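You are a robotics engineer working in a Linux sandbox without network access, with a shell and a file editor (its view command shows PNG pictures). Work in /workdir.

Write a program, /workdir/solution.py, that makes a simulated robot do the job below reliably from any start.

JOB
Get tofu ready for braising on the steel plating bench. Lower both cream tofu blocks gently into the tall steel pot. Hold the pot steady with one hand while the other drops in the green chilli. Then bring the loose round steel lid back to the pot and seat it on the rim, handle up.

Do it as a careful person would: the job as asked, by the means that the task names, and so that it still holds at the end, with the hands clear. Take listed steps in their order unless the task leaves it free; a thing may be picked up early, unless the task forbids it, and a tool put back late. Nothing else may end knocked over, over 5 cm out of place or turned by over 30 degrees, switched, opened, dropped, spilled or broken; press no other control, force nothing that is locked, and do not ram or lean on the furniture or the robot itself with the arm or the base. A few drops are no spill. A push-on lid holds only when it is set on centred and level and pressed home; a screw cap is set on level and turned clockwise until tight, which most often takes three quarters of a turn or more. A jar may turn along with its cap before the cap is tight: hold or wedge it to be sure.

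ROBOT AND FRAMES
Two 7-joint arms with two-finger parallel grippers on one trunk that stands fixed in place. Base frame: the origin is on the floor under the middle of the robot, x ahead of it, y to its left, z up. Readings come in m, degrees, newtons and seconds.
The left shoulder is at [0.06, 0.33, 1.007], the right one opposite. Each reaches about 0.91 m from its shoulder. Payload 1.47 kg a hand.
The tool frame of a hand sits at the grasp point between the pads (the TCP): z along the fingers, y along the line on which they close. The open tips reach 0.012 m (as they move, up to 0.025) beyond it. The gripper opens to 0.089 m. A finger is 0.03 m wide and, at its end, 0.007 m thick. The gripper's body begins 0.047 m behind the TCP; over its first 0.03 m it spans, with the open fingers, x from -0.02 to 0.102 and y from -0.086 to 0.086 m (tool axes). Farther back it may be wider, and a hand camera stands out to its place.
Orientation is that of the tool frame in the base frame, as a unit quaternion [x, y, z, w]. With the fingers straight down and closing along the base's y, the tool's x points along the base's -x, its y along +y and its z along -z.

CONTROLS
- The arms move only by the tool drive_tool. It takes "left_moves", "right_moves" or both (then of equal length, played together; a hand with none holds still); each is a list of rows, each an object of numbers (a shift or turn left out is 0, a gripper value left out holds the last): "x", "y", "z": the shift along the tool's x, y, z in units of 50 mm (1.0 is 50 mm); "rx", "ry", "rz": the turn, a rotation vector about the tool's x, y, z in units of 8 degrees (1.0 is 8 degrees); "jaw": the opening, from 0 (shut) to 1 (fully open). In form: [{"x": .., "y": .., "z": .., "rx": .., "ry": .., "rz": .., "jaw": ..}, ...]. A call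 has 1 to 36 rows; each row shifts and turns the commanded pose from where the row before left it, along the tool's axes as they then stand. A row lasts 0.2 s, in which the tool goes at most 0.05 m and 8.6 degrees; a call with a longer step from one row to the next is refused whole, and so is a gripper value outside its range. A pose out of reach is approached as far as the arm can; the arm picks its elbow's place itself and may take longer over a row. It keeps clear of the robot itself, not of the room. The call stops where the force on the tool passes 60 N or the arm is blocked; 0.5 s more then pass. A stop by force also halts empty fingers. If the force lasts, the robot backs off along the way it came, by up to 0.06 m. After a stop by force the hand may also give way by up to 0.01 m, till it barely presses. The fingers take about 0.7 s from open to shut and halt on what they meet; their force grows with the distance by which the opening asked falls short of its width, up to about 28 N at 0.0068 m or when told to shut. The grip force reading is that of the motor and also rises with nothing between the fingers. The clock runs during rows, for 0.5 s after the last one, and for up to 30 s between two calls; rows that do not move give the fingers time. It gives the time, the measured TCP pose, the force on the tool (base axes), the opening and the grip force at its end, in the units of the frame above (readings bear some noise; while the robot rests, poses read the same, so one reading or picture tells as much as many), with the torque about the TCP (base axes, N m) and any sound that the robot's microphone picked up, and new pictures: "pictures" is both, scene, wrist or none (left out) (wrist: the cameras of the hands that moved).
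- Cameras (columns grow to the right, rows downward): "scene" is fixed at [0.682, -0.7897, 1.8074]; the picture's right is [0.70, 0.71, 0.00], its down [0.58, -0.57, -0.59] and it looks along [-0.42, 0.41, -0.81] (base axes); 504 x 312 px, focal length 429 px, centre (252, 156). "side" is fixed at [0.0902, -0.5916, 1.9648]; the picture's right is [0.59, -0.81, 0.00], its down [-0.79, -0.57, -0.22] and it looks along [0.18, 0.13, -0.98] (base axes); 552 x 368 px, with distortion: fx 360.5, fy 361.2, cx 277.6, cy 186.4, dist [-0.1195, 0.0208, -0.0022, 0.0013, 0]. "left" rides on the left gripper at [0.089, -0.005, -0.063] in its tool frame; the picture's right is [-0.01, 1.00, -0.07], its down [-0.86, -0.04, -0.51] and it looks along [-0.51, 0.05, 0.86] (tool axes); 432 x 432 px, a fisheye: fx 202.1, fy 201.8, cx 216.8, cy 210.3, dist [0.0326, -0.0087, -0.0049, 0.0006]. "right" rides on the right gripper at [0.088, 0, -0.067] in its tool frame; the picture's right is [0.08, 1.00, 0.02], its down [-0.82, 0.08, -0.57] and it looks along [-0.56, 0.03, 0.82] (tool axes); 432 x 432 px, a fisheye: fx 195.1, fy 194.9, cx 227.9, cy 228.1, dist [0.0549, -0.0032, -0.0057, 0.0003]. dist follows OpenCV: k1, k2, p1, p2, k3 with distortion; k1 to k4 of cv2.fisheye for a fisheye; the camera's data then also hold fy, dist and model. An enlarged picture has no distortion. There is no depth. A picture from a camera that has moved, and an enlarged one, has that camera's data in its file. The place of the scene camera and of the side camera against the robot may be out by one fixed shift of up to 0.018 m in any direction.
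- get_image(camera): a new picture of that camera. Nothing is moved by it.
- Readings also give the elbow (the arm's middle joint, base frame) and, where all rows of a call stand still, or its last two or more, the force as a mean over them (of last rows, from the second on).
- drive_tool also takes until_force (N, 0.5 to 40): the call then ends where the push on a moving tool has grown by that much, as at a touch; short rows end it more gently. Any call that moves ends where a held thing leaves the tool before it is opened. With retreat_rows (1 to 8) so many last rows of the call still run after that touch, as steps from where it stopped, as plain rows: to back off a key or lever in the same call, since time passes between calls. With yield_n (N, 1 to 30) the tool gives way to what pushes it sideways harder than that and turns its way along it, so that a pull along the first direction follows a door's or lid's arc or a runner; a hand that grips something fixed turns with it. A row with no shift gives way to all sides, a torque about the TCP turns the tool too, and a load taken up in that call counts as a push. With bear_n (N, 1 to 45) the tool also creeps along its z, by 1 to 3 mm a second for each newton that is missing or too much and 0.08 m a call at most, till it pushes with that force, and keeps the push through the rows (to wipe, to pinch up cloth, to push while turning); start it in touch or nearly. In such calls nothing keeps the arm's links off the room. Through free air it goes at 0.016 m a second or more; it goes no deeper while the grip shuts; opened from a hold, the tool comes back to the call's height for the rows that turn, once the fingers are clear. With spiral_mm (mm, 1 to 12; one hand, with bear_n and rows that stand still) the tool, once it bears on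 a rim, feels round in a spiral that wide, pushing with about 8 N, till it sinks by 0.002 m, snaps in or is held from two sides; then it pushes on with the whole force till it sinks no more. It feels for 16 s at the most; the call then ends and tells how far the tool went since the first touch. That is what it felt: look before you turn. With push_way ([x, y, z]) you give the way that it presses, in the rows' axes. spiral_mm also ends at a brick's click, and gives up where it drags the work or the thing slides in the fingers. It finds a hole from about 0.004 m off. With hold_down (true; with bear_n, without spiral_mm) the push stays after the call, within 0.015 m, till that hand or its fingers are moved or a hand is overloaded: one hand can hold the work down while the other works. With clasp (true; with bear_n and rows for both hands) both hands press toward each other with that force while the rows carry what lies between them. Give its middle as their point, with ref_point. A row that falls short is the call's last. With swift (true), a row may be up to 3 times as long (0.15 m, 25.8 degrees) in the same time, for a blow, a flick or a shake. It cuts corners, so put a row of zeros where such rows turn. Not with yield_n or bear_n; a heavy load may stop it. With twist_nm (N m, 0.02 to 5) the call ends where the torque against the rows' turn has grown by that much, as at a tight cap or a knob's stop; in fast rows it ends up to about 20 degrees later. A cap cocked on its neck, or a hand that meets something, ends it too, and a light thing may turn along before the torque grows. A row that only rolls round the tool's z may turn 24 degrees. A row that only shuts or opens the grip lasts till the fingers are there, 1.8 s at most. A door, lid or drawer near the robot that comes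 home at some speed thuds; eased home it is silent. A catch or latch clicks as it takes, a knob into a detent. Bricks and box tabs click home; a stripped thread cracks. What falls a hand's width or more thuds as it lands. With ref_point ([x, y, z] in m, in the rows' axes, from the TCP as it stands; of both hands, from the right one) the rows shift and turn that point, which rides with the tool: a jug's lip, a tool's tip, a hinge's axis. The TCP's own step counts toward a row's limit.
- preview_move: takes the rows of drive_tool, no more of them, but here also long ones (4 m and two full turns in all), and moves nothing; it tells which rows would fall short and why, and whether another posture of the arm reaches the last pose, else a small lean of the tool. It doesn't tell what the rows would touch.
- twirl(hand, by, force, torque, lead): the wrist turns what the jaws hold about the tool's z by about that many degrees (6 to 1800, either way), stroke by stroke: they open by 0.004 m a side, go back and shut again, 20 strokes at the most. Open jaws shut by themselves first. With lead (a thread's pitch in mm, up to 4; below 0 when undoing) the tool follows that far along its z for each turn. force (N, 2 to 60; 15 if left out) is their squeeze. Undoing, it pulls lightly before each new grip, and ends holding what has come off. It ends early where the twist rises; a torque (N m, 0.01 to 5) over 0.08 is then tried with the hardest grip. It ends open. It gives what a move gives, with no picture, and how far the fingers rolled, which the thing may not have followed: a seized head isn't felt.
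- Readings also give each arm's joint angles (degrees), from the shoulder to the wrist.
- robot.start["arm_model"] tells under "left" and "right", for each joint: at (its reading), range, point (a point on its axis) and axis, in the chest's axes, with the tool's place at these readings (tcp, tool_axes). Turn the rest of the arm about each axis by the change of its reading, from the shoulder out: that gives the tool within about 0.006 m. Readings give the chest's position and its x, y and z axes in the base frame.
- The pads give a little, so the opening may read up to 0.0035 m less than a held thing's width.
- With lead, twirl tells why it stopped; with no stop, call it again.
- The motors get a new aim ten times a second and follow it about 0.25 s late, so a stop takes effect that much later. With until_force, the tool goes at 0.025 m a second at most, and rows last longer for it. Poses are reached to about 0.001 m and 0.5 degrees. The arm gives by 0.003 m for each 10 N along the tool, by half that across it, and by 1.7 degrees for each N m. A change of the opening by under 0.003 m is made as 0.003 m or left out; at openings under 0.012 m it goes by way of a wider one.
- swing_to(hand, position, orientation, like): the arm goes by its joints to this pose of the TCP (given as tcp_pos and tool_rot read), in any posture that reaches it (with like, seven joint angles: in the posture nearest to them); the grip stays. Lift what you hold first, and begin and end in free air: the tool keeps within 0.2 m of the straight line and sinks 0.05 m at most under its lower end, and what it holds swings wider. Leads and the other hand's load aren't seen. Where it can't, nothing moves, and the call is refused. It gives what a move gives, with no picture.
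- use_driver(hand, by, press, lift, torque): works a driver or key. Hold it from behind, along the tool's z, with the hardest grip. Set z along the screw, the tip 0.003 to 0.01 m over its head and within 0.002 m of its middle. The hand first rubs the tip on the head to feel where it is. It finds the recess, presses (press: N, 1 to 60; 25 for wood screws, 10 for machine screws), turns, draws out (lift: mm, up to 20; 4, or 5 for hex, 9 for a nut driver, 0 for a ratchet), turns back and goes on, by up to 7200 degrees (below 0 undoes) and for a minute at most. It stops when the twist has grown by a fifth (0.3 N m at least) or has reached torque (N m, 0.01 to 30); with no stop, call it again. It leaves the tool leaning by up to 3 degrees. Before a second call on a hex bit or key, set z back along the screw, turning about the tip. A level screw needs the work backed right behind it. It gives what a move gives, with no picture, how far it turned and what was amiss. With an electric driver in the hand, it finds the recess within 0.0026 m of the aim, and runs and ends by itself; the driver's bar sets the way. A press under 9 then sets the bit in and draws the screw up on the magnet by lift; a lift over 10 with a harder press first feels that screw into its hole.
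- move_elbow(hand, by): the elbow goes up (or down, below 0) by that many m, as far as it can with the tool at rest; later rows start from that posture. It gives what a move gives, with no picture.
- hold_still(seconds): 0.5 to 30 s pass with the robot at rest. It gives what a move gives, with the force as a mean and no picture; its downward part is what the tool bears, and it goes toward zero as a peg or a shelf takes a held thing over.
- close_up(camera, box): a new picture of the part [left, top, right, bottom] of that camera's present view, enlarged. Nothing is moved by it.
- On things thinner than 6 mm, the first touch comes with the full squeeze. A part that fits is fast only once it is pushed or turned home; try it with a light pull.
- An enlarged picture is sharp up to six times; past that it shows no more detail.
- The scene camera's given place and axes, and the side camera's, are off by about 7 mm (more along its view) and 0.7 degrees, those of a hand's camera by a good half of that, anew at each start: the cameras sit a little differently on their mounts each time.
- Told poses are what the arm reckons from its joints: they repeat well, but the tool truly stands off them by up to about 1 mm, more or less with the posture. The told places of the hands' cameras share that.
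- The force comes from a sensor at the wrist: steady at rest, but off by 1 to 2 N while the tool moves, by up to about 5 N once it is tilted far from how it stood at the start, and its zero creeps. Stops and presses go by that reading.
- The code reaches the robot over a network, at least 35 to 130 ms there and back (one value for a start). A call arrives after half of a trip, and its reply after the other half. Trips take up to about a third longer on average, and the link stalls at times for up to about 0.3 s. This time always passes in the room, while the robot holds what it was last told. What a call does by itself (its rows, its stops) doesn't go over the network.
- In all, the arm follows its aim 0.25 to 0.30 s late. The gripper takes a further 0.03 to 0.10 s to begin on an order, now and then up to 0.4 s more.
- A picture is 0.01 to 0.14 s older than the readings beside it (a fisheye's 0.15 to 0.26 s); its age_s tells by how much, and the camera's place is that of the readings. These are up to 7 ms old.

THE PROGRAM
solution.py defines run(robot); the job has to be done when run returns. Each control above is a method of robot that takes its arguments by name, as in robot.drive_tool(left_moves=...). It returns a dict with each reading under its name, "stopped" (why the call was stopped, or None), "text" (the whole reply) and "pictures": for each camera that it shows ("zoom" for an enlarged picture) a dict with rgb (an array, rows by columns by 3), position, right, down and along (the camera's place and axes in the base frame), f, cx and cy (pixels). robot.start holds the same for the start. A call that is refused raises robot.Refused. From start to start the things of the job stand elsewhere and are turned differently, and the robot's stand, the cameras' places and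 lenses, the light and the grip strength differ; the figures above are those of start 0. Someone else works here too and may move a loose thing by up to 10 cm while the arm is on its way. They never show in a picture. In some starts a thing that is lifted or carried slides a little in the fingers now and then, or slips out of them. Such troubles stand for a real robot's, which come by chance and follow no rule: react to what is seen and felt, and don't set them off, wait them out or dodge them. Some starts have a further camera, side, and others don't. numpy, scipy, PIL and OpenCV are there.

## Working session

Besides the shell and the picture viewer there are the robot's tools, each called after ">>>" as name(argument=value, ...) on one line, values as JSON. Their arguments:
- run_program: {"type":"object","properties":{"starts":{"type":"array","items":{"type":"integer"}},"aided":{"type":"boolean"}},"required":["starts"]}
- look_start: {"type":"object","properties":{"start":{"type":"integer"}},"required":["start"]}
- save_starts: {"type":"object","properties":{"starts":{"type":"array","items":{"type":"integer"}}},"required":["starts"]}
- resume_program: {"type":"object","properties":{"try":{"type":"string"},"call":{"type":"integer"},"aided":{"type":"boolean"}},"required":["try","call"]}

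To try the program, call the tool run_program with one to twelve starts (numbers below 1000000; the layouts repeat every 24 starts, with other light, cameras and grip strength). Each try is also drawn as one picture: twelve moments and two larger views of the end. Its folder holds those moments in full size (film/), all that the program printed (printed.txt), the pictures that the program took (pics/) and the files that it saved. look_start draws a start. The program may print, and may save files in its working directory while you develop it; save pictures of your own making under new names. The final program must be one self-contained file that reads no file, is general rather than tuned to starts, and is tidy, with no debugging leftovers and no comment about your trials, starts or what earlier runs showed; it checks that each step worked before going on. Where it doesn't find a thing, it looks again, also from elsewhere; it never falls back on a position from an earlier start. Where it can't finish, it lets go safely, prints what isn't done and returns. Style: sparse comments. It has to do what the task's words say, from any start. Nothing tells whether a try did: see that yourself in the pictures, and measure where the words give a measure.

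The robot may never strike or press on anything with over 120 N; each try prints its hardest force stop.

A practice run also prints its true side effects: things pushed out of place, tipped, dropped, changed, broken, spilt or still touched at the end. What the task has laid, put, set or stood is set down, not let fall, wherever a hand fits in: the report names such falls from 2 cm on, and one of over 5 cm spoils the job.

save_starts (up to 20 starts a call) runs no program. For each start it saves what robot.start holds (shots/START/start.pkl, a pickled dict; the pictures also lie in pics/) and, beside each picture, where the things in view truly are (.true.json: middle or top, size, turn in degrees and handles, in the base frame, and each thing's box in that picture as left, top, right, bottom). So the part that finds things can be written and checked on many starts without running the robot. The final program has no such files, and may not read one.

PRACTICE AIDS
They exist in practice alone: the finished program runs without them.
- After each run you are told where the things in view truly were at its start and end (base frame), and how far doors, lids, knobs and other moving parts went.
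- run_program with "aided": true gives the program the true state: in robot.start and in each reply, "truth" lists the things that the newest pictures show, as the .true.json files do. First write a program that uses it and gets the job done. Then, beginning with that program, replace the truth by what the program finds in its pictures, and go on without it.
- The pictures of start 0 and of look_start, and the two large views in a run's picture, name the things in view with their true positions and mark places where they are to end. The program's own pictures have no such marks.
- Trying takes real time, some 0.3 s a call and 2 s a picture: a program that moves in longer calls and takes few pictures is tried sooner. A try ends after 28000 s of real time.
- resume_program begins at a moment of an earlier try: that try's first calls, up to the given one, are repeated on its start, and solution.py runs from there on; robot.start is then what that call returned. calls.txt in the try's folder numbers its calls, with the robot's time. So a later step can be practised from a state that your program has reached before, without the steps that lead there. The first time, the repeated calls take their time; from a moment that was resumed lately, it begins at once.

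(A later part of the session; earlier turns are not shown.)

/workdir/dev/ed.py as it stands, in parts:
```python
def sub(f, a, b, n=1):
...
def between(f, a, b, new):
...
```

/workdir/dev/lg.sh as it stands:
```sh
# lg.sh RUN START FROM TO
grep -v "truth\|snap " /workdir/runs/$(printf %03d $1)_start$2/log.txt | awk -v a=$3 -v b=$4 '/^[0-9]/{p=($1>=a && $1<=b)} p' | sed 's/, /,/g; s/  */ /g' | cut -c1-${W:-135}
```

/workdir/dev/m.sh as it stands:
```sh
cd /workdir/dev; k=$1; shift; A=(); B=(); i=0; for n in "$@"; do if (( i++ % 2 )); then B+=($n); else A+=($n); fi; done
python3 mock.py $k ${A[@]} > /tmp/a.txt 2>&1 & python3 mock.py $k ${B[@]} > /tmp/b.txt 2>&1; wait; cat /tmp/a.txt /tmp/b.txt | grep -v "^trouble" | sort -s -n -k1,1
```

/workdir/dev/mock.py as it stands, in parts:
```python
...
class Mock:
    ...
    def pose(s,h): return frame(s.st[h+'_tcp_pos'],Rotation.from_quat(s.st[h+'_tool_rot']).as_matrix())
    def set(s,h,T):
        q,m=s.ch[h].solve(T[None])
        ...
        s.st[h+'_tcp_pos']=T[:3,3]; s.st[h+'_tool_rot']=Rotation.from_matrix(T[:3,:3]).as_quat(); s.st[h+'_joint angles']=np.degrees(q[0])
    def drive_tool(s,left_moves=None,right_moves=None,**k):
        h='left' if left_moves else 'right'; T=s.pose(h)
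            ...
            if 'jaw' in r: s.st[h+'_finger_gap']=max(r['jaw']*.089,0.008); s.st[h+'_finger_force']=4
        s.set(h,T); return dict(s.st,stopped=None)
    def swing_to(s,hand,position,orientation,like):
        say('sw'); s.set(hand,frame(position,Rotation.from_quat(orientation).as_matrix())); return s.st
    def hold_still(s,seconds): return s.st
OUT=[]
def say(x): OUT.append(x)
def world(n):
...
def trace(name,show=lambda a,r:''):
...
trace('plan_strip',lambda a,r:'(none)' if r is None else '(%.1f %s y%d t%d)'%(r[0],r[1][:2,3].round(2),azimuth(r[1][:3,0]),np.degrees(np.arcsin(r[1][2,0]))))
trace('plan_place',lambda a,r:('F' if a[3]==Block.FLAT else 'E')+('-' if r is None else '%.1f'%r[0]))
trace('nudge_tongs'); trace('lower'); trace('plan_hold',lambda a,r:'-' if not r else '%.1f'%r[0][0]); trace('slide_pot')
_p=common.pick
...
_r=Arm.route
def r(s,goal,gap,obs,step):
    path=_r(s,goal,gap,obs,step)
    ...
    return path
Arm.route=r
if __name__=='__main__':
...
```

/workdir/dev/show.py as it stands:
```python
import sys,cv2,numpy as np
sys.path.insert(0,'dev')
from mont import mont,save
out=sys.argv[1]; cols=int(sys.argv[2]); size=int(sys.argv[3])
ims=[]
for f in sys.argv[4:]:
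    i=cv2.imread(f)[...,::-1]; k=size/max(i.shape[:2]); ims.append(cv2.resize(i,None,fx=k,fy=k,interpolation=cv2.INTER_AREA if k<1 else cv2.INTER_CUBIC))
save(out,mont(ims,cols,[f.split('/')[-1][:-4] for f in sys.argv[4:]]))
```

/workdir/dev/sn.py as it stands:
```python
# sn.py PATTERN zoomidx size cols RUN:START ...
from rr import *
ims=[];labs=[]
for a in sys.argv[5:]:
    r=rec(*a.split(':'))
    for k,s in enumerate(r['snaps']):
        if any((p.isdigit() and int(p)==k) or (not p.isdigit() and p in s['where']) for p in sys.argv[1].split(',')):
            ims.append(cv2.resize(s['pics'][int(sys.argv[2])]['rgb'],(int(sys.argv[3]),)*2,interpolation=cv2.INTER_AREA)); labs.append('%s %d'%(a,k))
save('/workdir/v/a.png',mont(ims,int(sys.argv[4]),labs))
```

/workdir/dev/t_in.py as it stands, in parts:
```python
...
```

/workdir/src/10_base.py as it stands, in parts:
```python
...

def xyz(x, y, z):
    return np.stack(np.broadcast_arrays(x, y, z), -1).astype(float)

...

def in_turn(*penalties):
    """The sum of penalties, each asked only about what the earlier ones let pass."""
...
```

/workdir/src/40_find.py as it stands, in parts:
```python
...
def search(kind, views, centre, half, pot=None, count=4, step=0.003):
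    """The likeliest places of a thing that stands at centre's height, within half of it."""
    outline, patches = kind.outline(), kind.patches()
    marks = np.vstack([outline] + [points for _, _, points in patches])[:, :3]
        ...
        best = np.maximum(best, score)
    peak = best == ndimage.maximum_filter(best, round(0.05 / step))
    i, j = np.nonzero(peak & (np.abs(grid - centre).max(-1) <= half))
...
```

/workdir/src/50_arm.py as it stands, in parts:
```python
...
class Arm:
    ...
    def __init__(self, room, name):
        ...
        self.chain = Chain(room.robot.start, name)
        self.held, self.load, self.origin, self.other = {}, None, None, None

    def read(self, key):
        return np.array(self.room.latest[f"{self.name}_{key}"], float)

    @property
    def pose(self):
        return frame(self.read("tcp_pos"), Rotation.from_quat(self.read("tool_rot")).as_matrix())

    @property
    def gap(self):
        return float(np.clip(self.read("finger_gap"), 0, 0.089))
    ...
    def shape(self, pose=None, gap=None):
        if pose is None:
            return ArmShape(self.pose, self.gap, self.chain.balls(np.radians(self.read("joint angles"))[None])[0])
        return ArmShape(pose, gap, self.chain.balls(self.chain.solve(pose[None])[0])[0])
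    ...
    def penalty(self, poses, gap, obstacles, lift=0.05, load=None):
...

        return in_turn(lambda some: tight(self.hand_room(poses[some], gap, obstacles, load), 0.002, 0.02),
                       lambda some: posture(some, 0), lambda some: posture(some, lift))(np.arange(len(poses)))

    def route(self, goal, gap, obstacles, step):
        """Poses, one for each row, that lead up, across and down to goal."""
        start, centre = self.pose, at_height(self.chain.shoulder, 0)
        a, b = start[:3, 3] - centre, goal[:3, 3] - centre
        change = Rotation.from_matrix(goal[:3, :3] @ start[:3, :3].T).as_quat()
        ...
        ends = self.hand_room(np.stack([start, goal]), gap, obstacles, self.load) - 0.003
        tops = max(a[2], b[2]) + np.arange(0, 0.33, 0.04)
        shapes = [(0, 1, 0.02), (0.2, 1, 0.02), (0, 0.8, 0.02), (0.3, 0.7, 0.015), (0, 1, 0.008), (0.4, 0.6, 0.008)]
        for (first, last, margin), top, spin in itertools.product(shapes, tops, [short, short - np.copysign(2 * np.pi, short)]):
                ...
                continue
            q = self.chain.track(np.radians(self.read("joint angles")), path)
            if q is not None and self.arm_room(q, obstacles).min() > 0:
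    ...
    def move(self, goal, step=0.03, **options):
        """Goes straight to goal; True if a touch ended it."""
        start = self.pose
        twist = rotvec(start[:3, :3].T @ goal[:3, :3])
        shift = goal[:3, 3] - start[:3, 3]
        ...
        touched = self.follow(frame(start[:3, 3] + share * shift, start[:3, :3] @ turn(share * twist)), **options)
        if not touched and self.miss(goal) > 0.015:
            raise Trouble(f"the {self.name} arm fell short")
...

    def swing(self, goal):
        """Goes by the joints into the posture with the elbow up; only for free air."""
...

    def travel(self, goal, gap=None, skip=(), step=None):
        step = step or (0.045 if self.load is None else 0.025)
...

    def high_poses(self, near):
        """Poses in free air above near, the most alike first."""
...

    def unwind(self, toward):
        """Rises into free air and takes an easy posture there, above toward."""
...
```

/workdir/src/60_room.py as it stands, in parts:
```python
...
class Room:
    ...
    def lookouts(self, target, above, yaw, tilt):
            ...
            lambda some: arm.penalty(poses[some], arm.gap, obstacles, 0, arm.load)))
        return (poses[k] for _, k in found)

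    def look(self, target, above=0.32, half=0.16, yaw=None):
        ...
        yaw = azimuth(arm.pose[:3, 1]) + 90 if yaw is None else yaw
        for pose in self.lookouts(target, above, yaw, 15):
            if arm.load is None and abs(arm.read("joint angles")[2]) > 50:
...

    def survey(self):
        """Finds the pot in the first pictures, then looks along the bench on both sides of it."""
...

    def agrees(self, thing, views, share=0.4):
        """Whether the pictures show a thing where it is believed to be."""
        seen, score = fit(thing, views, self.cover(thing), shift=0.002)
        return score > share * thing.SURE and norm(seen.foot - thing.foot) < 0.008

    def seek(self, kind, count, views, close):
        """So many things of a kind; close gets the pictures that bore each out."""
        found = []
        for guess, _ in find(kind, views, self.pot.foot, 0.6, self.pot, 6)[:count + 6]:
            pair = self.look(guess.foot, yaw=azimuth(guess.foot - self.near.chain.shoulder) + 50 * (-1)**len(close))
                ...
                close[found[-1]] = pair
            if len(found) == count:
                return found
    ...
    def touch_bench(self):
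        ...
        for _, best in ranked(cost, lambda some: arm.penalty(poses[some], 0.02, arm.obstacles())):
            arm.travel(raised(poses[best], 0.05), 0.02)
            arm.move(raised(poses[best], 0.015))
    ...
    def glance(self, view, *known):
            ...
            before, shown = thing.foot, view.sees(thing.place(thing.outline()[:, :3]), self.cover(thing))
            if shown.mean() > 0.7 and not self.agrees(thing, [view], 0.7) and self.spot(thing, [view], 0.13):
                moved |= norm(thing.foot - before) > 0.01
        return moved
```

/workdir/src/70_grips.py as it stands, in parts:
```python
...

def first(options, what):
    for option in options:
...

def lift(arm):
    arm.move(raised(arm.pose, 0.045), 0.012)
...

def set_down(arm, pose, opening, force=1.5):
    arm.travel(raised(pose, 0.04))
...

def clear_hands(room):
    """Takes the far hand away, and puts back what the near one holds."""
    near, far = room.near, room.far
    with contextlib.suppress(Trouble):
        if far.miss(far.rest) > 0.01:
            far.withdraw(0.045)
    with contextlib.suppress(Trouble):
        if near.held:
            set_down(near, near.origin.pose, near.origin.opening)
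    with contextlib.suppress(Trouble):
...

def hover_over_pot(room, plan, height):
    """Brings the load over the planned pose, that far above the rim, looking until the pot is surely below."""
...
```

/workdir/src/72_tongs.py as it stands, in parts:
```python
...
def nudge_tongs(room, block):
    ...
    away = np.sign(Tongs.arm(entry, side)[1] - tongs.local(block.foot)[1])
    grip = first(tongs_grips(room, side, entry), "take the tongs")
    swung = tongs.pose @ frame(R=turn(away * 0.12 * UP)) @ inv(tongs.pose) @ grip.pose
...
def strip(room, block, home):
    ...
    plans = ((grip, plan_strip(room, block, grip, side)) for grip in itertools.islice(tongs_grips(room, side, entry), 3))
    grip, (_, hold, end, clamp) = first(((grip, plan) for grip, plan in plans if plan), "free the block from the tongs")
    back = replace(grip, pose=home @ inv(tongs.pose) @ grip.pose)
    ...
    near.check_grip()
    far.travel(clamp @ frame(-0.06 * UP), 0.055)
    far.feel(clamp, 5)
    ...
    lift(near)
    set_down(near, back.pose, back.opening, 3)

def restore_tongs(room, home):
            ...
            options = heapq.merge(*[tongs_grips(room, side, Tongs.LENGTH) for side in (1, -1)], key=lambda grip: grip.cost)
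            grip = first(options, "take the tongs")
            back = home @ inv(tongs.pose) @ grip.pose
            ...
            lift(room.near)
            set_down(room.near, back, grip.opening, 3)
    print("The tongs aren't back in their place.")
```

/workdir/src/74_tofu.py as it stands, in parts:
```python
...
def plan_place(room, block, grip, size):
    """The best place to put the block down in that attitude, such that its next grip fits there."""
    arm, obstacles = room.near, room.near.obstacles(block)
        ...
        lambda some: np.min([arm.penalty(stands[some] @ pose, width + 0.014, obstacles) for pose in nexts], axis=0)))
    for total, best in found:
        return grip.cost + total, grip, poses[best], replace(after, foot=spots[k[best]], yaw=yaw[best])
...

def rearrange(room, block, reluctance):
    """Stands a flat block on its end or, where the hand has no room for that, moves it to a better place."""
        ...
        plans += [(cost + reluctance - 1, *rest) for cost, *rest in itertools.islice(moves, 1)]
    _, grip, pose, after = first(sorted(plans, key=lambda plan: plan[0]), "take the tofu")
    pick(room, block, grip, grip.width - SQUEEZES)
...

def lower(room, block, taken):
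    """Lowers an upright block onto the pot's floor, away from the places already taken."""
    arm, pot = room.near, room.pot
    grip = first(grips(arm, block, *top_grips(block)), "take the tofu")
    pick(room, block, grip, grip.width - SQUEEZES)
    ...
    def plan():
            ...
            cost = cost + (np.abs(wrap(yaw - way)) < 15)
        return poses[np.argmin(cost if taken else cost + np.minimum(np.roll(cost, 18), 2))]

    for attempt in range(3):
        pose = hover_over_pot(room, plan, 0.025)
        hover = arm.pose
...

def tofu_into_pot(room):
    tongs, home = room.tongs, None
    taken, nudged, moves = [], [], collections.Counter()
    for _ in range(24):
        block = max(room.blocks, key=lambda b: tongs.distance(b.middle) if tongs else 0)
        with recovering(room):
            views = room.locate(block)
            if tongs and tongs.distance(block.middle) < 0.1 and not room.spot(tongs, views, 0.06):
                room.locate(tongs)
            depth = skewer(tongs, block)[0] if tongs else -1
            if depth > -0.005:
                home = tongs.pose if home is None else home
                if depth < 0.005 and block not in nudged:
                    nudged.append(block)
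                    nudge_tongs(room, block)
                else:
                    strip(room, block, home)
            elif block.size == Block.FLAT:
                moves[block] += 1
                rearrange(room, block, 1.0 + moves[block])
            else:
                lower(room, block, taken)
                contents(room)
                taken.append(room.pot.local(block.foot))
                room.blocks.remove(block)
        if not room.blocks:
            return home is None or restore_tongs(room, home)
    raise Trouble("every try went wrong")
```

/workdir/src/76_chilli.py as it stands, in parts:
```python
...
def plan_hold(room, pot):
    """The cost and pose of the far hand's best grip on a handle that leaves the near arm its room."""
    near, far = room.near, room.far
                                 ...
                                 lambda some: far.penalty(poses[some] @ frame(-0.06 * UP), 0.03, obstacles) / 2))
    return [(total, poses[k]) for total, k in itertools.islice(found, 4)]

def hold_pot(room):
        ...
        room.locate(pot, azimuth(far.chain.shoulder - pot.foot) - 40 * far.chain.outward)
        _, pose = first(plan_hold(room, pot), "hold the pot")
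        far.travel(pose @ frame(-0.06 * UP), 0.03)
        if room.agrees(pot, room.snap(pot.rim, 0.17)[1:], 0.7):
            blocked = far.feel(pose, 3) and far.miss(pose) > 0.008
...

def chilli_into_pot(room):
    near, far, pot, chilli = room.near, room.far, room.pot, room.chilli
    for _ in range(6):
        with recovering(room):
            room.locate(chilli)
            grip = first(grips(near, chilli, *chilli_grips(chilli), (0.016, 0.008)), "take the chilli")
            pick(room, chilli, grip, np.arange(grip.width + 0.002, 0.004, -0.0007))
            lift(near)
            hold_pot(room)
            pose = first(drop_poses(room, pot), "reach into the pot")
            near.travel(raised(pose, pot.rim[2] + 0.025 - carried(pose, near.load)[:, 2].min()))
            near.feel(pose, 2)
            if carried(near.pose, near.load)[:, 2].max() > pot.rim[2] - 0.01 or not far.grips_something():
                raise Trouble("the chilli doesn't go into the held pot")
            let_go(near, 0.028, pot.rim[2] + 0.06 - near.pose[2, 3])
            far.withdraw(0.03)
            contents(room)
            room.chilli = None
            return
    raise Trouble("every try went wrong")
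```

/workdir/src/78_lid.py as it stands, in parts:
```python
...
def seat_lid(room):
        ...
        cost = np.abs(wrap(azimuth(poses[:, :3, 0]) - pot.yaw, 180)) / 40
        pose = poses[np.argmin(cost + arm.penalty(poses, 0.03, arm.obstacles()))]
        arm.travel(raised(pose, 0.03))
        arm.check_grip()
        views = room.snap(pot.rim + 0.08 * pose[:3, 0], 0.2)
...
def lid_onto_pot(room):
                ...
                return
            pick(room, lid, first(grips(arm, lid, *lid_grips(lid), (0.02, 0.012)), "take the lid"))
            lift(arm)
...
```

```bash
cd /workdir && cat > /tmp/e.py <<'E'
import sys; sys.path.insert(0,'/workdir/dev')
from ed import *
f='src/10_base.py'
sub(f,'''def xyz(''','''def straight(start, goal, step):
    twist = rotvec(start[:3, :3].T @ goal[:3, :3])
    shift = goal[:3, 3] - start[:3, 3]
    share = np.linspace(0, 1, int(max(norm(shift), 0.2 * norm(twist)) / step) + 2)[1:, None]
    return frame(start[:3, 3] + share * shift, start[:3, :3] @ turn(share * twist))


def xyz(''')
sub(f,'''def in_turn(''','''def few(options, count, purpose):
    options = list(itertools.islice(options, count))
    if not options:
        raise Trouble(f"there is no room to {purpose}")
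    return options


def in_turn(''')

f='src/50_arm.py'
sub(f,'''        self.held, self.load, self.origin, self.other = {}, None, None, None
''','''        self.held, self.load, self.origin, self.other = {}, None, None, None
        self.failed = []
''')
sub(f,'''    @property
    def gap(self):''','''    @property
    def joints(self):
        return np.radians(self.read("joint angles"))

    @property
    def gap(self):''')
sub(f,'''self.chain.balls(np.radians(self.read("joint angles"))[None])[0])''','''self.chain.balls(self.joints[None])[0])''')
sub(f,'''        return in_turn(lambda some: tight(self.hand_room(poses[some], gap, obstacles, load), 0.002, 0.02),
                       lambda some: posture(some, 0), lambda some: posture(some, lift))(np.arange(len(poses)))
''','''        again = sum((norm((poses - pose)[:, :3, 3]) < 0.07) & (np.abs(poses - pose).max((1, 2)) < 0.15) for pose in self.failed)
        return again + in_turn(lambda some: tight(self.hand_room(poses[some], gap, obstacles, load), 0.002, 0.02),
                               lambda some: posture(some, 0), lambda some: posture(some, lift))(np.arange(len(poses)))
''')
sub(f,'''    def route(self, goal, gap, obstacles, step):
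        """Poses, one for each row, that lead up, across and down to goal."""
        start, centre = self.pose, at_height(self.chain.shoulder, 0)
''','''    def route(self, start, joints, goal, gap, step=0.045):
        """Poses, one for each row, that lead up, across and down to goal."""
        centre, obstacles = at_height(self.chain.shoulder, 0), self.obstacles()
''')
sub(f,'''        tops = max(a[2], b[2]) + np.arange(0, 0.33, 0.04)
''','''        tops = np.r_[max(a[2], b[2]) + np.arange(0, 0.33, 0.04), (a[2] + b[2]) / 2, min(a[2], b[2])]
''')
sub(f,'''            q = self.chain.track(np.radians(self.read("joint angles")), path)''','''            q = self.chain.track(joints, path)''')
between(f,'''        start = self.pose
        twist = rotvec(start''','''        if not touched and''','''        touched = self.follow(straight(self.pose, goal, step), **options)
''')
between(f,'''    def swing(self, goal):''','''        try:''','''    def swing(self, goal, joints=None):
        """Goes by the joints, as a rule into the posture with the elbow up; only for free air."""
        like = np.degrees(self.chain.solve(goal[None])[0][0] if joints is None else joints)
''')
between(f,'''    def travel(self''','''    def high_poses''','''    def travel(self, *goals, gap=None, step=None):
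        """Goes to the first of the goals to which there is a way, and gives its number."""
        step = step or (0.025 if self.held else 0.045)
        if self.miss(goals[0]) < 0.002:
            self.follow(goals[:1], gap)
            return 0
        for attempt in range(2):
            for k, goal in enumerate(goals):
                path = self.route(self.pose, self.joints, goal, max(self.gap, gap or 0), step)
                if path is not None:
                    self.follow(path, gap)
                    if self.miss(goal) < 0.008:
                        return k
            if self.held or attempt:
                break
            self.unwind(goals[0])
        self.failed += goals
        raise Trouble(f"the {self.name} arm found no way")

''')
between(f,'''    def unwind(self''','''    @property
    def rest''','''    def unwind(self, goal):
        """Rises into free air and there takes a posture from which goal is easy to reach."""
        here = self.pose
        top = self.room.height + 0.36
        if here[2, 3] < top - 0.03:
            lifts = raised(here, np.arange(0.02, top - here[2, 3], 0.02)[:, None])
            self.follow([*lifts[self.chain.solve(lifts)[1] < 0.001], *self.high_poses(here)[:1]] or lifts)
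        if self.pose[2, 3] < top - 0.08:
            return
        for pose in self.high_poses(goal)[:10]:
            back = self.chain.track(self.chain.solve(goal[None])[0][0], straight(goal, pose, 0.02))
            if back is not None and self.route(pose, back[-1], goal, self.gap) is not None and self.swing(pose, back[-1]):
                return

''')

f='src/40_find.py'
between(f,'''    outline, patches = kind.outline(), kind.patches()''','''    peak = best''','''    parts, patches = kind.parts(), kind.patches()
    marks = np.vstack(parts + [points for _, _, points in patches])
    reach = int(norm(marks[:, :2]).max() / step) + 2
    grid = level_grid(centre, half + reach * step, step)
    fields = {z: cv2.GaussianBlur(seen_from_above(views, grid + z * UP, pot)[0], (0, 0), 0.6)
              for z in np.unique(marks[:, 2].round(3))}

    def response(points, weights, yaw):
        cells = np.round(points[:, :3] @ turn(np.radians(yaw) * UP).T / step).astype(int) + reach
        total = 0
        for z, field in fields.items():
            level = points[:, 2].round(3) == z
            kernel = np.zeros((2 * reach + 1, 2 * reach + 1, weights.shape[1]), np.float32)
            np.add.at(kernel, (cells[level, 0], cells[level, 1]), weights[level])
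            total += sum(cv2.filter2D(field[..., k], -1, kernel[..., k]) for k in np.flatnonzero(kernel.any((0, 1))))
        return total

    tints = [np.tile(np.eye(6)[layer] * w / len(points), (len(points), 1)) for layer, w, points in patches]
    best, best_yaw = np.full(grid.shape[:2], -9.0), np.zeros(grid.shape[:2])
    for yaw in np.arange(0, kind.PERIOD, kind.TURN_STEP):
        edges = [response(part, heading(2 * (azimuth(part[:, 3:]) + yaw)) / len(part), yaw) for part in parts]
        score = (np.mean(edges, axis=0) + np.min(edges, axis=0)) / 2
        if patches:
            score += response(marks[sum(map(len, parts)):], np.vstack(tints), yaw)
        best_yaw[score > best] = yaw
        best = np.maximum(best, score)
''')

f='src/60_room.py'
between(f,'''        for pose in self.lookouts(target, above, yaw, 15):''','''    def survey''','''        poses = few(self.lookouts(target, above, yaw, 15), 16, "look from")[::3]
        if not arm.held and abs(arm.joints[2]) > 0.9:
            arm.unwind(poses[0])
        arm.travel(*poses)
        return self.snap(target, half)

''')
sub(f,'''    def agrees(self, thing, views, share=0.4):''','''    def agrees(self, thing, views, share=0.4, within=0.008):''')
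sub(f,'''norm(seen.foot - thing.foot) < 0.008''','''norm(seen.foot - thing.foot) < within''')
sub(f,'''not self.agrees(thing, [view], 0.7) and''','''not self.agrees(thing, [view], 0.7, 0.025) and''')
sub(f,'''norm(thing.foot - before) > 0.01''','''norm(thing.foot - before) > 0.02''')
sub(f,'''arm.travel(raised(poses[best], 0.05), 0.02)''','''arm.travel(raised(poses[best], 0.05), gap=0.02)''')
between(f,'''        found = []
        for guess, _ in find(kind''','''            if len(found) == count''','''        found, outward = [], azimuth(self.pot.foot - self.near.chain.shoulder)
        places = [(guess.foot, 0.32, 0.13) for guess, _ in find(kind, views, self.pot.foot, 0.6, self.pot, 6)[:count + 4]]
        places += [(at_height(self.near.chain.shoulder + 0.48 * heading(outward + aside), self.height), 0.42, 0.28)
                   for aside in (20, -20, 45, -45, 70, -70, 0)]
        for place, above, half in places:
            pair = self.look(place, above, half + 0.03, azimuth(place - self.near.chain.shoulder) + 50 * (-1)**len(close))
            fresh = [thing for thing, score in find(kind, pair[1:], place, half, self.pot)
                     if score > kind.SURE and all(norm(thing.foot - other.foot) > 0.035 for other in found)]
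            if fresh:
                found.append(min(fresh, key=lambda thing: norm(thing.foot - place)))
                close[found[-1]] = pair
''')

f='src/70_grips.py'
between(f,'''def first(''','''def lift(''','''def pick(room, thing, grip, gaps=(0.0,), firm=3.5):
    """Takes hold of a thing after a last look. The fingers try each of the gaps until they press that firmly."""
    arm = room.near
    arm.origin = grip
    arm.travel(raised(grip.pose, 0.06), gap=grip.opening)
    wide, zoom = room.snap(grip.pose[:3, 3], 0.09)
    if not room.agrees(thing, [zoom], 0.6) or room.glance(wide, thing):
        raise Trouble(f"the {thing.NAME} or something near it has moved")
    arm.move(raised(grip.pose, 0.035))
    if arm.feel(grip.pose, 4) and arm.miss(grip.pose) > 0.005:
        raise Trouble(f"the fingers met something above the {thing.NAME}")
    for k, gap in enumerate(gaps):
        arm.jaw(arm.gap + 0.0045 if k else gap + 0.0045, gap)
        if arm.read("finger_force") > firm:
            break
    if not arm.grips_something():
        arm.jaw(grip.opening)
        raise Trouble(f"the fingers missed the {thing.NAME}")
    arm.take(thing)


''')
between(f,'''def set_down(''','''def clear_hands''','''def set_down(arm, poses, opening, force=1.5):
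    """Puts the load down at the first of the poses that the arm gets to, and gives its number."""
    k = arm.travel(*[raised(pose, 0.04) for pose in poses])
    arm.check_grip()
    arm.feel(raised(poses[k], -0.008), force)
    let_go(arm, opening)
    return k


''')
sub(f,'''set_down(near, near.origin.pose, near.origin.opening)''','''set_down(near, [near.origin.pose], near.origin.opening)''')
sub(f,'''        clear_hands(room)


def hover''','''        clear_hands(room)
        if room.near.origin:
            room.near.failed.append(room.near.origin.pose)


def hover''')
between(f,'''def hover_over_pot''',None,'''def hover_over_pot(room, plan):
    """Brings the load over the rim above one of the planned poses, looking until the pot is surely below."""
    arm, pot = room.near, room.pot
    for _ in range(4):
        poses, before = plan(), pot.foot
        hovers = [raised(pose, pot.rim[2] + 0.025 - carried(pose, arm.load)[:, 2].min()) for pose in poses]
        k = arm.travel(*hovers)
        arm.check_grip()
        if not room.spot(pot, room.snap(pot.rim, 0.2), 0.13):
            room.locate(pot)
        elif norm(pot.foot - before) < 0.012:
            arm.move(frame(pot.foot - before) @ hovers[k])
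            return frame(pot.foot - before) @ poses[k]
    raise Trouble("the pot keeps moving")


def landed_in_pot(room, thing, shown):
    """Whether a thing that left the hand over the pot is in it: shown by a picture, or else nowhere around it."""
    pot = room.pot
    if norm(thing.foot - pot.foot) > Pot.RADIUS + 0.02:
        return False
    room.locate(pot)
    if shown(room.snap(pot.foot, 0.1)[1]):
        return True
    try:
        room.locate(thing)
    except Lost:
        return True
    return False

''')

f='src/72_tongs.py'
sub(f,'''    grip = first(tongs_grips(room, side, entry), "take the tongs")''','''    grip, = few(tongs_grips(room, side, entry), 1, "take the tongs")''')
sub(f,'''    grip, (_, hold, end, clamp) = first(((grip, plan) for grip, plan in plans if plan), "free the block from the tongs")''','''    grip, (_, hold, end, clamp) = few(((grip, plan) for grip, plan in plans if plan), 1, "free the block from the tongs")[0]''')
sub(f,'''frame(-0.06 * UP), 0.055)''','''frame(-0.06 * UP), gap=0.055)''')
sub(f,'''set_down(near, back.pose,''','''set_down(near, [back.pose],''')
sub(f,'''            grip = first(options, "take the tongs")''','''            grip, = few(options, 1, "take the tongs")''')
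sub(f,'''set_down(room.near, back,''','''set_down(room.near, [back],''')

f='src/74_tofu.py'
sub(f,'''    """The best place to put the block down in that attitude, such that its next grip fits there."""''','''    """The best places to put the block down in that attitude, such that its next grip fits there."""''')
between(f,'''    for total, best in found:''','''def rearrange''','''    found = list(itertools.islice(found, 30))[::5]
    afters = [replace(after, foot=spots[k[best]], yaw=yaw[best]) for _, best in found]
    return found and (grip.cost + found[0][0], grip, [after.pose @ hold for after in afters], afters)


''')
between(f,'''    _, grip, pose, after = first''','''def lower''','''    _, grip, poses, afters = few(sorted(plans, key=lambda plan: plan[0]), 1, "take the tofu")[0]
    pick(room, block, grip, grip.width - SQUEEZES)
    lift(arm)
    vars(block).update(vars(afters[set_down(arm, poses, grip.opening)]))


''')
sub(f,'''    grip = first(grips(arm, block, *top_grips(block)), "take the tofu")''','''    grip, = few(grips(arm, block, *top_grips(block)), 1, "take the tofu")''')
sub(f,'''        return poses[np.argmin(cost if taken else cost + np.minimum(np.roll(cost, 18), 2))]''','''        order = np.argsort(cost if taken else cost + np.minimum(np.roll(cost, 18), 2))
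        return few(poses[order[np.isfinite(cost[order])]], 6, "reach into the pot")''')
sub(f,'''hover_over_pot(room, plan, 0.025)''','''hover_over_pot(room, plan)''')
between(f,'''def tofu_into_pot''',None,'''def tofu_into_pot(room):
    pot, tongs, home = room.pot, room.tongs, None
    taken, nudges, moves = [], collections.Counter(), collections.Counter()

    def one_more(view):
        inside = [block for block, score in find(Block(), [view], pot.place(Pot.FLOOR * UP), 0.06) if score > 0.55]
        taken[:] = [pot.local(block.foot) for block in inside] or [pot.local(room.blocks[0].foot)]
        return len(inside) + len(room.blocks) > 2

    room.blocks.sort(key=lambda block: -tongs.distance(block.middle) if tongs else 0)
    for _ in range(24):
        block = room.blocks[0]
        with recovering(room):
            if landed_in_pot(room, block, one_more):
                room.blocks.remove(block)
                if room.blocks:
                    continue
                return home is None or restore_tongs(room, home)
            views = room.locate(block)
            if tongs and tongs.distance(block.middle) < 0.1 and not room.spot(tongs, views, 0.06):
                room.locate(tongs)
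            depth = skewer(tongs, block)[0] if tongs else -1
            if depth > -0.005:
                home = tongs.pose if home is None else home
                if depth < 0.006 and nudges[block] < 2:
                    nudge_tongs(room, block)
                    nudges[block] += 1
                else:
                    strip(room, block, home)
            elif block.size == Block.FLAT:
                moves[block] += 1
                rearrange(room, block, 1.0 + moves[block])
            else:
                lower(room, block, taken)
    raise Trouble("every try went wrong")

''')

f='src/76_chilli.py'
sub(f,'''    return [(total, poses[k]) for total, k in itertools.islice(found, 4)]''','''    return (poses[k] for _, k in found)''')
sub(f,'''    """The cost and pose of the far hand's best grip on a handle that leaves the near arm its room."""''','''    """The far hand's grips on a handle that leave the near arm its room, the best first."""''')
sub(f,'''        _, pose = first(plan_hold(room, pot), "hold the pot")
        far.travel(pose @ frame(-0.06 * UP), 0.03)
''','''        poses = few(plan_hold(room, pot), 5, "hold the pot")
        pose = poses[far.travel(*[pose @ frame(-0.06 * UP) for pose in poses], gap=0.03)]
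''')
between(f,'''def chilli_into_pot''',None,'''def chilli_into_pot(room):
    near, far, pot, chilli = room.near, room.far, room.pot, room.chilli

    def green(view):
        floor = level_grid(pot.place(0.02 * UP), 0.07, 0.001)
        return (view.sample(view.tints, view.project(floor))[..., GREEN - CREAM] > 0.15).sum() > 60

    for _ in range(8):
        with recovering(room):
            if landed_in_pot(room, chilli, green):
                room.chilli = None
                return
            room.locate(chilli)
            grip, = few(grips(near, chilli, *chilli_grips(chilli), (0.016, 0.008)), 1, "take the chilli")
            pick(room, chilli, grip, np.arange(grip.width + 0.002, 0.007, -0.0006), 2.5)
            lift(near)
            hold_pot(room)
            poses = few(drop_poses(room, pot), 8, "reach into the pot")
            pose = poses[near.travel(*[over_rim(room, pose) for pose in poses])]
            near.check_grip()
            near.feel(pose, 2)
            if carried(near.pose, near.load)[:, 2].max() > pot.rim[2] - 0.01 or not far.grips_something():
                raise Trouble("the chilli doesn't go into the held pot")
            let_go(near, 0.028, pot.rim[2] + 0.06 - near.pose[2, 3])
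            far.withdraw(0.03)
    raise Trouble("every try went wrong")

''')
f='src/70_grips.py'
sub(f,'''[raised(pose, pot.rim[2] + 0.025 - carried(pose, arm.load)[:, 2].min()) for pose in poses]''','''[over_rim(room, pose) for pose in poses]''')
sub(f,'''def hover_over_pot''','''def over_rim(room, pose):
    return raised(pose, room.pot.rim[2] + 0.025 - carried(pose, room.near.load)[:, 2].min())


def hover_over_pot''')
f='src/78_lid.py'
sub(f,'''        pose = poses[np.argmin(cost + arm.penalty(poses, 0.03, arm.obstacles()))]
        arm.travel(raised(pose, 0.03))
''','''        found = ranked(cost, lambda some: arm.penalty(poses[some], 0.03, arm.obstacles()))
        poses = [poses[k] for _, k in few(found, 8, "seat the lid")]
        pose = poses[arm.travel(*[raised(pose, 0.03) for pose in poses])]
''')
sub(f,'''first(grips(arm, lid, *lid_grips(lid), (0.02, 0.012)), "take the lid"))''','''*few(grips(arm, lid, *lid_grips(lid), (0.02, 0.012)), 1, "take the lid"))''')

f='dev/mock.py'
between(f,'''def r(s,goal''','''Arm.route=r''','''def r(s,start,j,goal,*a):
    path=_r(s,start,j,goal,*a)
    if path is None: say('x'+s.name[0])
    return path
common.landed_in_pot=lambda room,t,shown: norm(t.foot-room.pot.foot)<.09 and (t is room.chilli or shown(None) or True)
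common.find=lambda *a:[]
''')
sub(f,"'-' if r is None else '%.1f'%r[0]))\ntrace('nudge","'-' if not r else '%.1f'%r[0]))\ntrace('nudge")
sub(f," trace('plan_hold',lambda a,r:'-' if not r else '%.1f'%r[0][0]);","")
between(f,'''    def set(s,h,T):''','''    def drive_tool''','''    def set(s,h,T,q=None):
        q=np.radians(s.st[h+'_joint angles'] if q is None else q)[None]
        for _ in range(8): q,m=s.ch[h].improve(q,T[None])
        if (m[0]>0.003 or (q<s.ch[h].low).any() or (q>s.ch[h].high).any()) and OUT[-1:]!=['!UNREACH']: say('!UNREACH')
        s.st[h+'_tcp_pos']=T[:3,3]; s.st[h+'_tool_rot']=Rotation.from_matrix(T[:3,:3]).as_quat(); s.st[h+'_joint angles']=np.degrees(q[0])
''')
sub(f,"        s.set(h,T); return dict","            s.set(h,T)\n        return dict")
sub(f,"Rotation.from_quat(orientation).as_matrix()));","Rotation.from_quat(orientation).as_matrix()),like);")
E
python3 /tmp/e.py && bash dev/build.sh && grep -n "first(" src/*.py; time bash dev/m.sh tcl $(seq 0 23) | sed 's/ sw//g; s/ [EF][-0-9.]*\(\[[0-9]*s\]\)\?//g' | cut -c1-330
```

```text
0 placeE4.3 placeE- placeE4.7 placeE- placeF1.9 <tof 0.2> placeE- placeE2.0 placeE1.0 <tof 0.3> <tof 0.0> lower strip(4.5 [ 0.41 -0.16] y122 t51) <ton 1.0> placeE- placeE1.5 placeE0.9 <tof 0.1> <tof 0.0> lower <chi 0.1> <lid 0.0> | 12s 1145rows
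1 placeE1.3 <tof 1.1> <tof 0.0> lower strip(2.0 [ 0.49 -0.23] y105 t35) <ton 0.7> placeE- placeE- placeE- placeE1.4 <tof 0.4> <tof 0.0> lower <chi 0.1> <lid 0.7> | 6s 935rows
2 placeE- placeE1.3 placeE0.7 <tof 0.2> <tof 0.0> lower placeE- placeE1.3 <tof 0.4> <tof 0.0> lower <chi 0.2> <lid 0.0> | 6s 697rows
3 placeE- placeE3.4 placeE2.5 placeF0.4 <tof 0.2> placeE0.7 <tof 0.0> <tof 0.0> lower strip(2.5 [ 0.44 -0.09] y123 t51) <ton 0.6> placeE- placeE- placeE1.1 <tof 0.4> <tof 0.0> lower <chi 0.1> <lid 0.3> | 8s 1058rows
4 placeE3.1 placeF0.6 <tof 0.3> placeE0.5 <tof 0.0> <tof 0.0> lower strip(1.9 [ 0.45 -0.13] y122 t31) <ton 0.0> placeE- placeE1.0 <tof 0.4> <tof 0.0> lower <chi 0.7> <lid 0.1> | 8s 1006rows
5 placeE- placeE1.2 <tof 0.4> <tof 0.0> lower strip(1.9 [ 0.5  -0.11] y122 t41) <ton 0.4> placeE0.9 <tof 0.4> <tof 0.0> lower <chi 0.1> <lid 0.2> | 6s 933rows
6 placeE3.2 placeE2.2 placeF0.5 <tof 0.3> placeE0.2 <tof 0.0> <tof 0.0> lower placeE- placeE1.1 <tof 0.3> <tof 0.0> lower <chi 0.5> xr xl <lid 0.1> | 8s 742rows
7 placeF0.7 <tof 0.2> placeE- placeE0.8 <tof 0.0> <tof 0.0> lower placeE- placeE1.1 <tof 0.2> <tof 0.0> lower <chi 0.3> <lid 0.0> | 7s 798rows
8 placeE- placeE1.7 placeE1.1 <tof 0.4> <tof 0.0> lower strip(0.6 [ 0.62 -0.15] y100 t31) <ton 0.1> placeE1.6 <tof 0.7> <tof 0.0> lower <chi 0.1> <lid 0.1> | 8s 1004rows
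9 placeE- placeE2.0 placeE1.7 placeE1.1 <tof 0.6> <tof 0.0> lower <ton 0.4> nudge placeE- placeE1.4 <tof 0.7> <tof 0.0> lower <chi 0.1> <lid 0.2> | 5s 733rows
10 placeE2.6 placeE1.7 <tof 1.4> !UNREACH <tof 0.0> lower <ton 0.6> nudge placeE- placeE1.1 <tof 0.2> <tof 0.0> lower <chi 3.3> <lid 0.2> | 5s 710rows
11 placeE3.7 placeE3.9 placeE4.0 placeE- placeF1.6 <tof 1.0> placeE- placeE0.8 <tof 0.1> <tof 0.1> lower placeE2.8 placeE1.8 placeE3.3 placeE2.4 <tof 0.8> <tof 0.0> lower <chi 0.3> <lid 0.6> | 12s 851rows
12 <ton 0.1> nudge placeF1.3 <tof 1.1> placeE1.0 placeE- placeE0.4 <tof 0.0> <tof 0.0> lower <ton 0.5> nudge placeE- placeE1.1 <tof 0.2> <tof 0.0> lower <ton 0.0> <chi 0.7> <lid 0.0> | 7s 912rows
13 placeE- placeE1.1 <tof 0.4> <tof 0.0> lower strip(1.6 [ 0.43 -0.09] y120 t51) <ton 0.6> placeE- placeE- placeE0.6 <tof 0.4> <tof 0.0> lower <chi 0.1> <lid 0.1> | 7s 934rows
14 placeE- placeE3.3 placeE2.9 placeF0.3 <tof 0.0> placeE- placeE0.9 <tof 0.0> <tof 0.0> lower strip(0.5 [ 0.58 -0.24] y84 t41) <ton 0.3> placeE3.0 placeE3.5 placeE2.7 placeF0.2 <tof 0.1> placeE0.8 <tof 0.0> <tof 0.0> lower <chi 0.4> <lid 0.0> | 15s 1112rows
15 placeE- placeE1.2 <tof 0.4> <tof 0.0> lower <ton 0.4> nudge placeE- placeE1.2 <tof 0.2> <tof 0.0> lower <chi 0.1> <lid 0.0> | 6s 769rows
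16 placeF1.6 <tof 1.4> placeE1.7 placeE- placeE1.1 placeE1.1 <tof 0.1> xr <tof 0.0> lower !there is no room to take the tongs. !there is no room to take the tongs. !there is no room to take the tongs. !there is no room to take the tongs. !there is no room to take the tongs. !there is no room to take the tongs. !there is no room 
17 placeE- placeE1.1 <tof 0.3> <tof 0.0> lower strip(1.3 [ 0.47 -0.11] y84 t25) <ton 0.1> placeE1.1 <tof 0.6> <tof 0.0> lower <chi 1.4> <lid 0.1> | 7s 989rows
18 placeE- placeE1.2 <tof 0.5> <tof 0.0> lower <ton 0.2> nudge placeE- placeE1.1 <tof 0.2> <tof 0.0> lower <chi 0.3> <lid 0.0> | 5s 783rows
19 placeE1.9 placeE1.4 <tof 0.7> <tof 0.0> lower strip(1.3 [ 0.51 -0.18] y78 t41) <ton 0.3> placeE0.9 <tof 0.4> <tof 0.0> lower <chi 1.1> <lid 0.0> | 7s 937rows
20 placeE- placeE- placeF1.5 <tof 0.4> placeE0.7 <tof 0.1> <tof 0.0> lower placeE- placeE1.5 placeE1.3 <tof 0.4> <tof 0.0> lower <chi 0.2> <lid 0.0> | 8s 853rows
21 placeE- placeE1.0 <tof 0.2> xr !UNREACH <tof 0.0> lower placeE- placeE1.0 <tof 0.1> <tof 0.0> lower <chi 0.7> !there is no room to hold the pot. <chi 0.9> !there is no room to hold the pot. <chi 1.0> !there is no room to hold the pot. <chi 1.0> !there is no room to hold the pot. <chi 1.1> !there is no room to hold the pot. <c
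22 placeF1.0 <tof 0.8> placeE1.4 placeE- placeE0.8 <tof 0.0> <tof 0.0> lower strip(1.8 [0.52 0.01] y121 t41) <ton 1.1> placeE0.7 <tof 0.4> <tof 0.0> lower <chi 1.9> <lid 0.1> | 7s 1007rows
23 placeE1.0 <tof 0.8> <tof 0.0> lower <ton 0.4> nudge placeE- placeE1.1 <tof 0.1> <tof 0.0> lower <chi 0.6> <lid 0.0> | 5s 767rows
real	1m45.235s
user	3m18.611s
sys	0m2.467s
```

```bash
cd /workdir; ls shots/16/pics/*.png shots/21/pics/*.png | tr '\n' ' '; python3 dev/show.py v/a.png 2 620 shots/16/pics/*scene.png shots/21/pics/*scene.png; cd dev; cat > /tmp/t.py <<'E'
import sys; sys.path.insert(0,'/workdir/dev')
from mock import *
for n in (16,21,12,15,9,10):
    room=world(n); print(n,'pot',room.pot.foot.round(3),round(room.pot.yaw),'tongs',room.tongs.foot.round(3),round(room.tongs.yaw),[(b.foot[:2].round(3),np.round(skewer(room.tongs,b),4)) for b in room.blocks])
E
python3 /tmp/t.py
```

```text
shots/16/pics/000_left.png shots/16/pics/000_right.png shots/16/pics/000_scene.png shots/16/pics/000_side.png shots/21/pics/000_left.png shots/21/pics/000_right.png shots/21/pics/000_scene.png shots/21/pics/000_side.png 16 pot [ 0.537 -0.264  0.81 ] 13 tongs [ 1.084 -0.057  0.81 ] 191 [(array([ 0.705, -0.183]), array([-0.0902,  1.    ,  0.27  ])), (array([ 0.796, -0.091]), array([ 0.0028, -1.    ,  0.266 ]))]
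21 pot [ 0.152 -0.574  0.829] 117 tongs [ 0.656 -0.755  0.829] 173 [(array([ 0.349, -0.632]), array([-0.0276, -1.    ,  0.27  ])), (array([ 0.478, -0.647]), array([-0.0199, -1.    ,  0.202 ]))]
12 pot [ 0.401 -0.507  0.828] 133 tongs [ 0.813 -0.337  0.828] 190 [(array([ 0.508, -0.412]), array([-0.0044,  1.    ,  0.27  ])), (array([ 0.612, -0.324]), array([ 0.014, -1.   ,  0.166]))]
15 pot [ 0.465 -0.538  0.814] 147 tongs [ 0.916 -0.22   0.814] 200 [(array([ 0.532, -0.344]), array([-0.1009,  1.    ,  0.27  ])), (array([ 0.624, -0.252]), array([-0.0044, -1.    ,  0.27  ]))]
9 pot [ 0.409 -0.484  0.81 ] 29 tongs [ 0.838 -0.261  0.81 ] 194 [(array([ 0.519, -0.337]), array([-0.0262,  1.    ,  0.27  ])), (array([ 0.612, -0.241]), array([-0.0028, -1.    ,  0.214 ]))]
10 pot [ 0.418 -0.537  0.811] 129 tongs [ 0.853 -0.312  0.811] 199 [(array([ 0.533, -0.397]), array([-0.0346, -1.    ,  0.27  ])), (array([ 0.633, -0.312]), array([-0.0026, -1.    ,  0.212 ]))]
```

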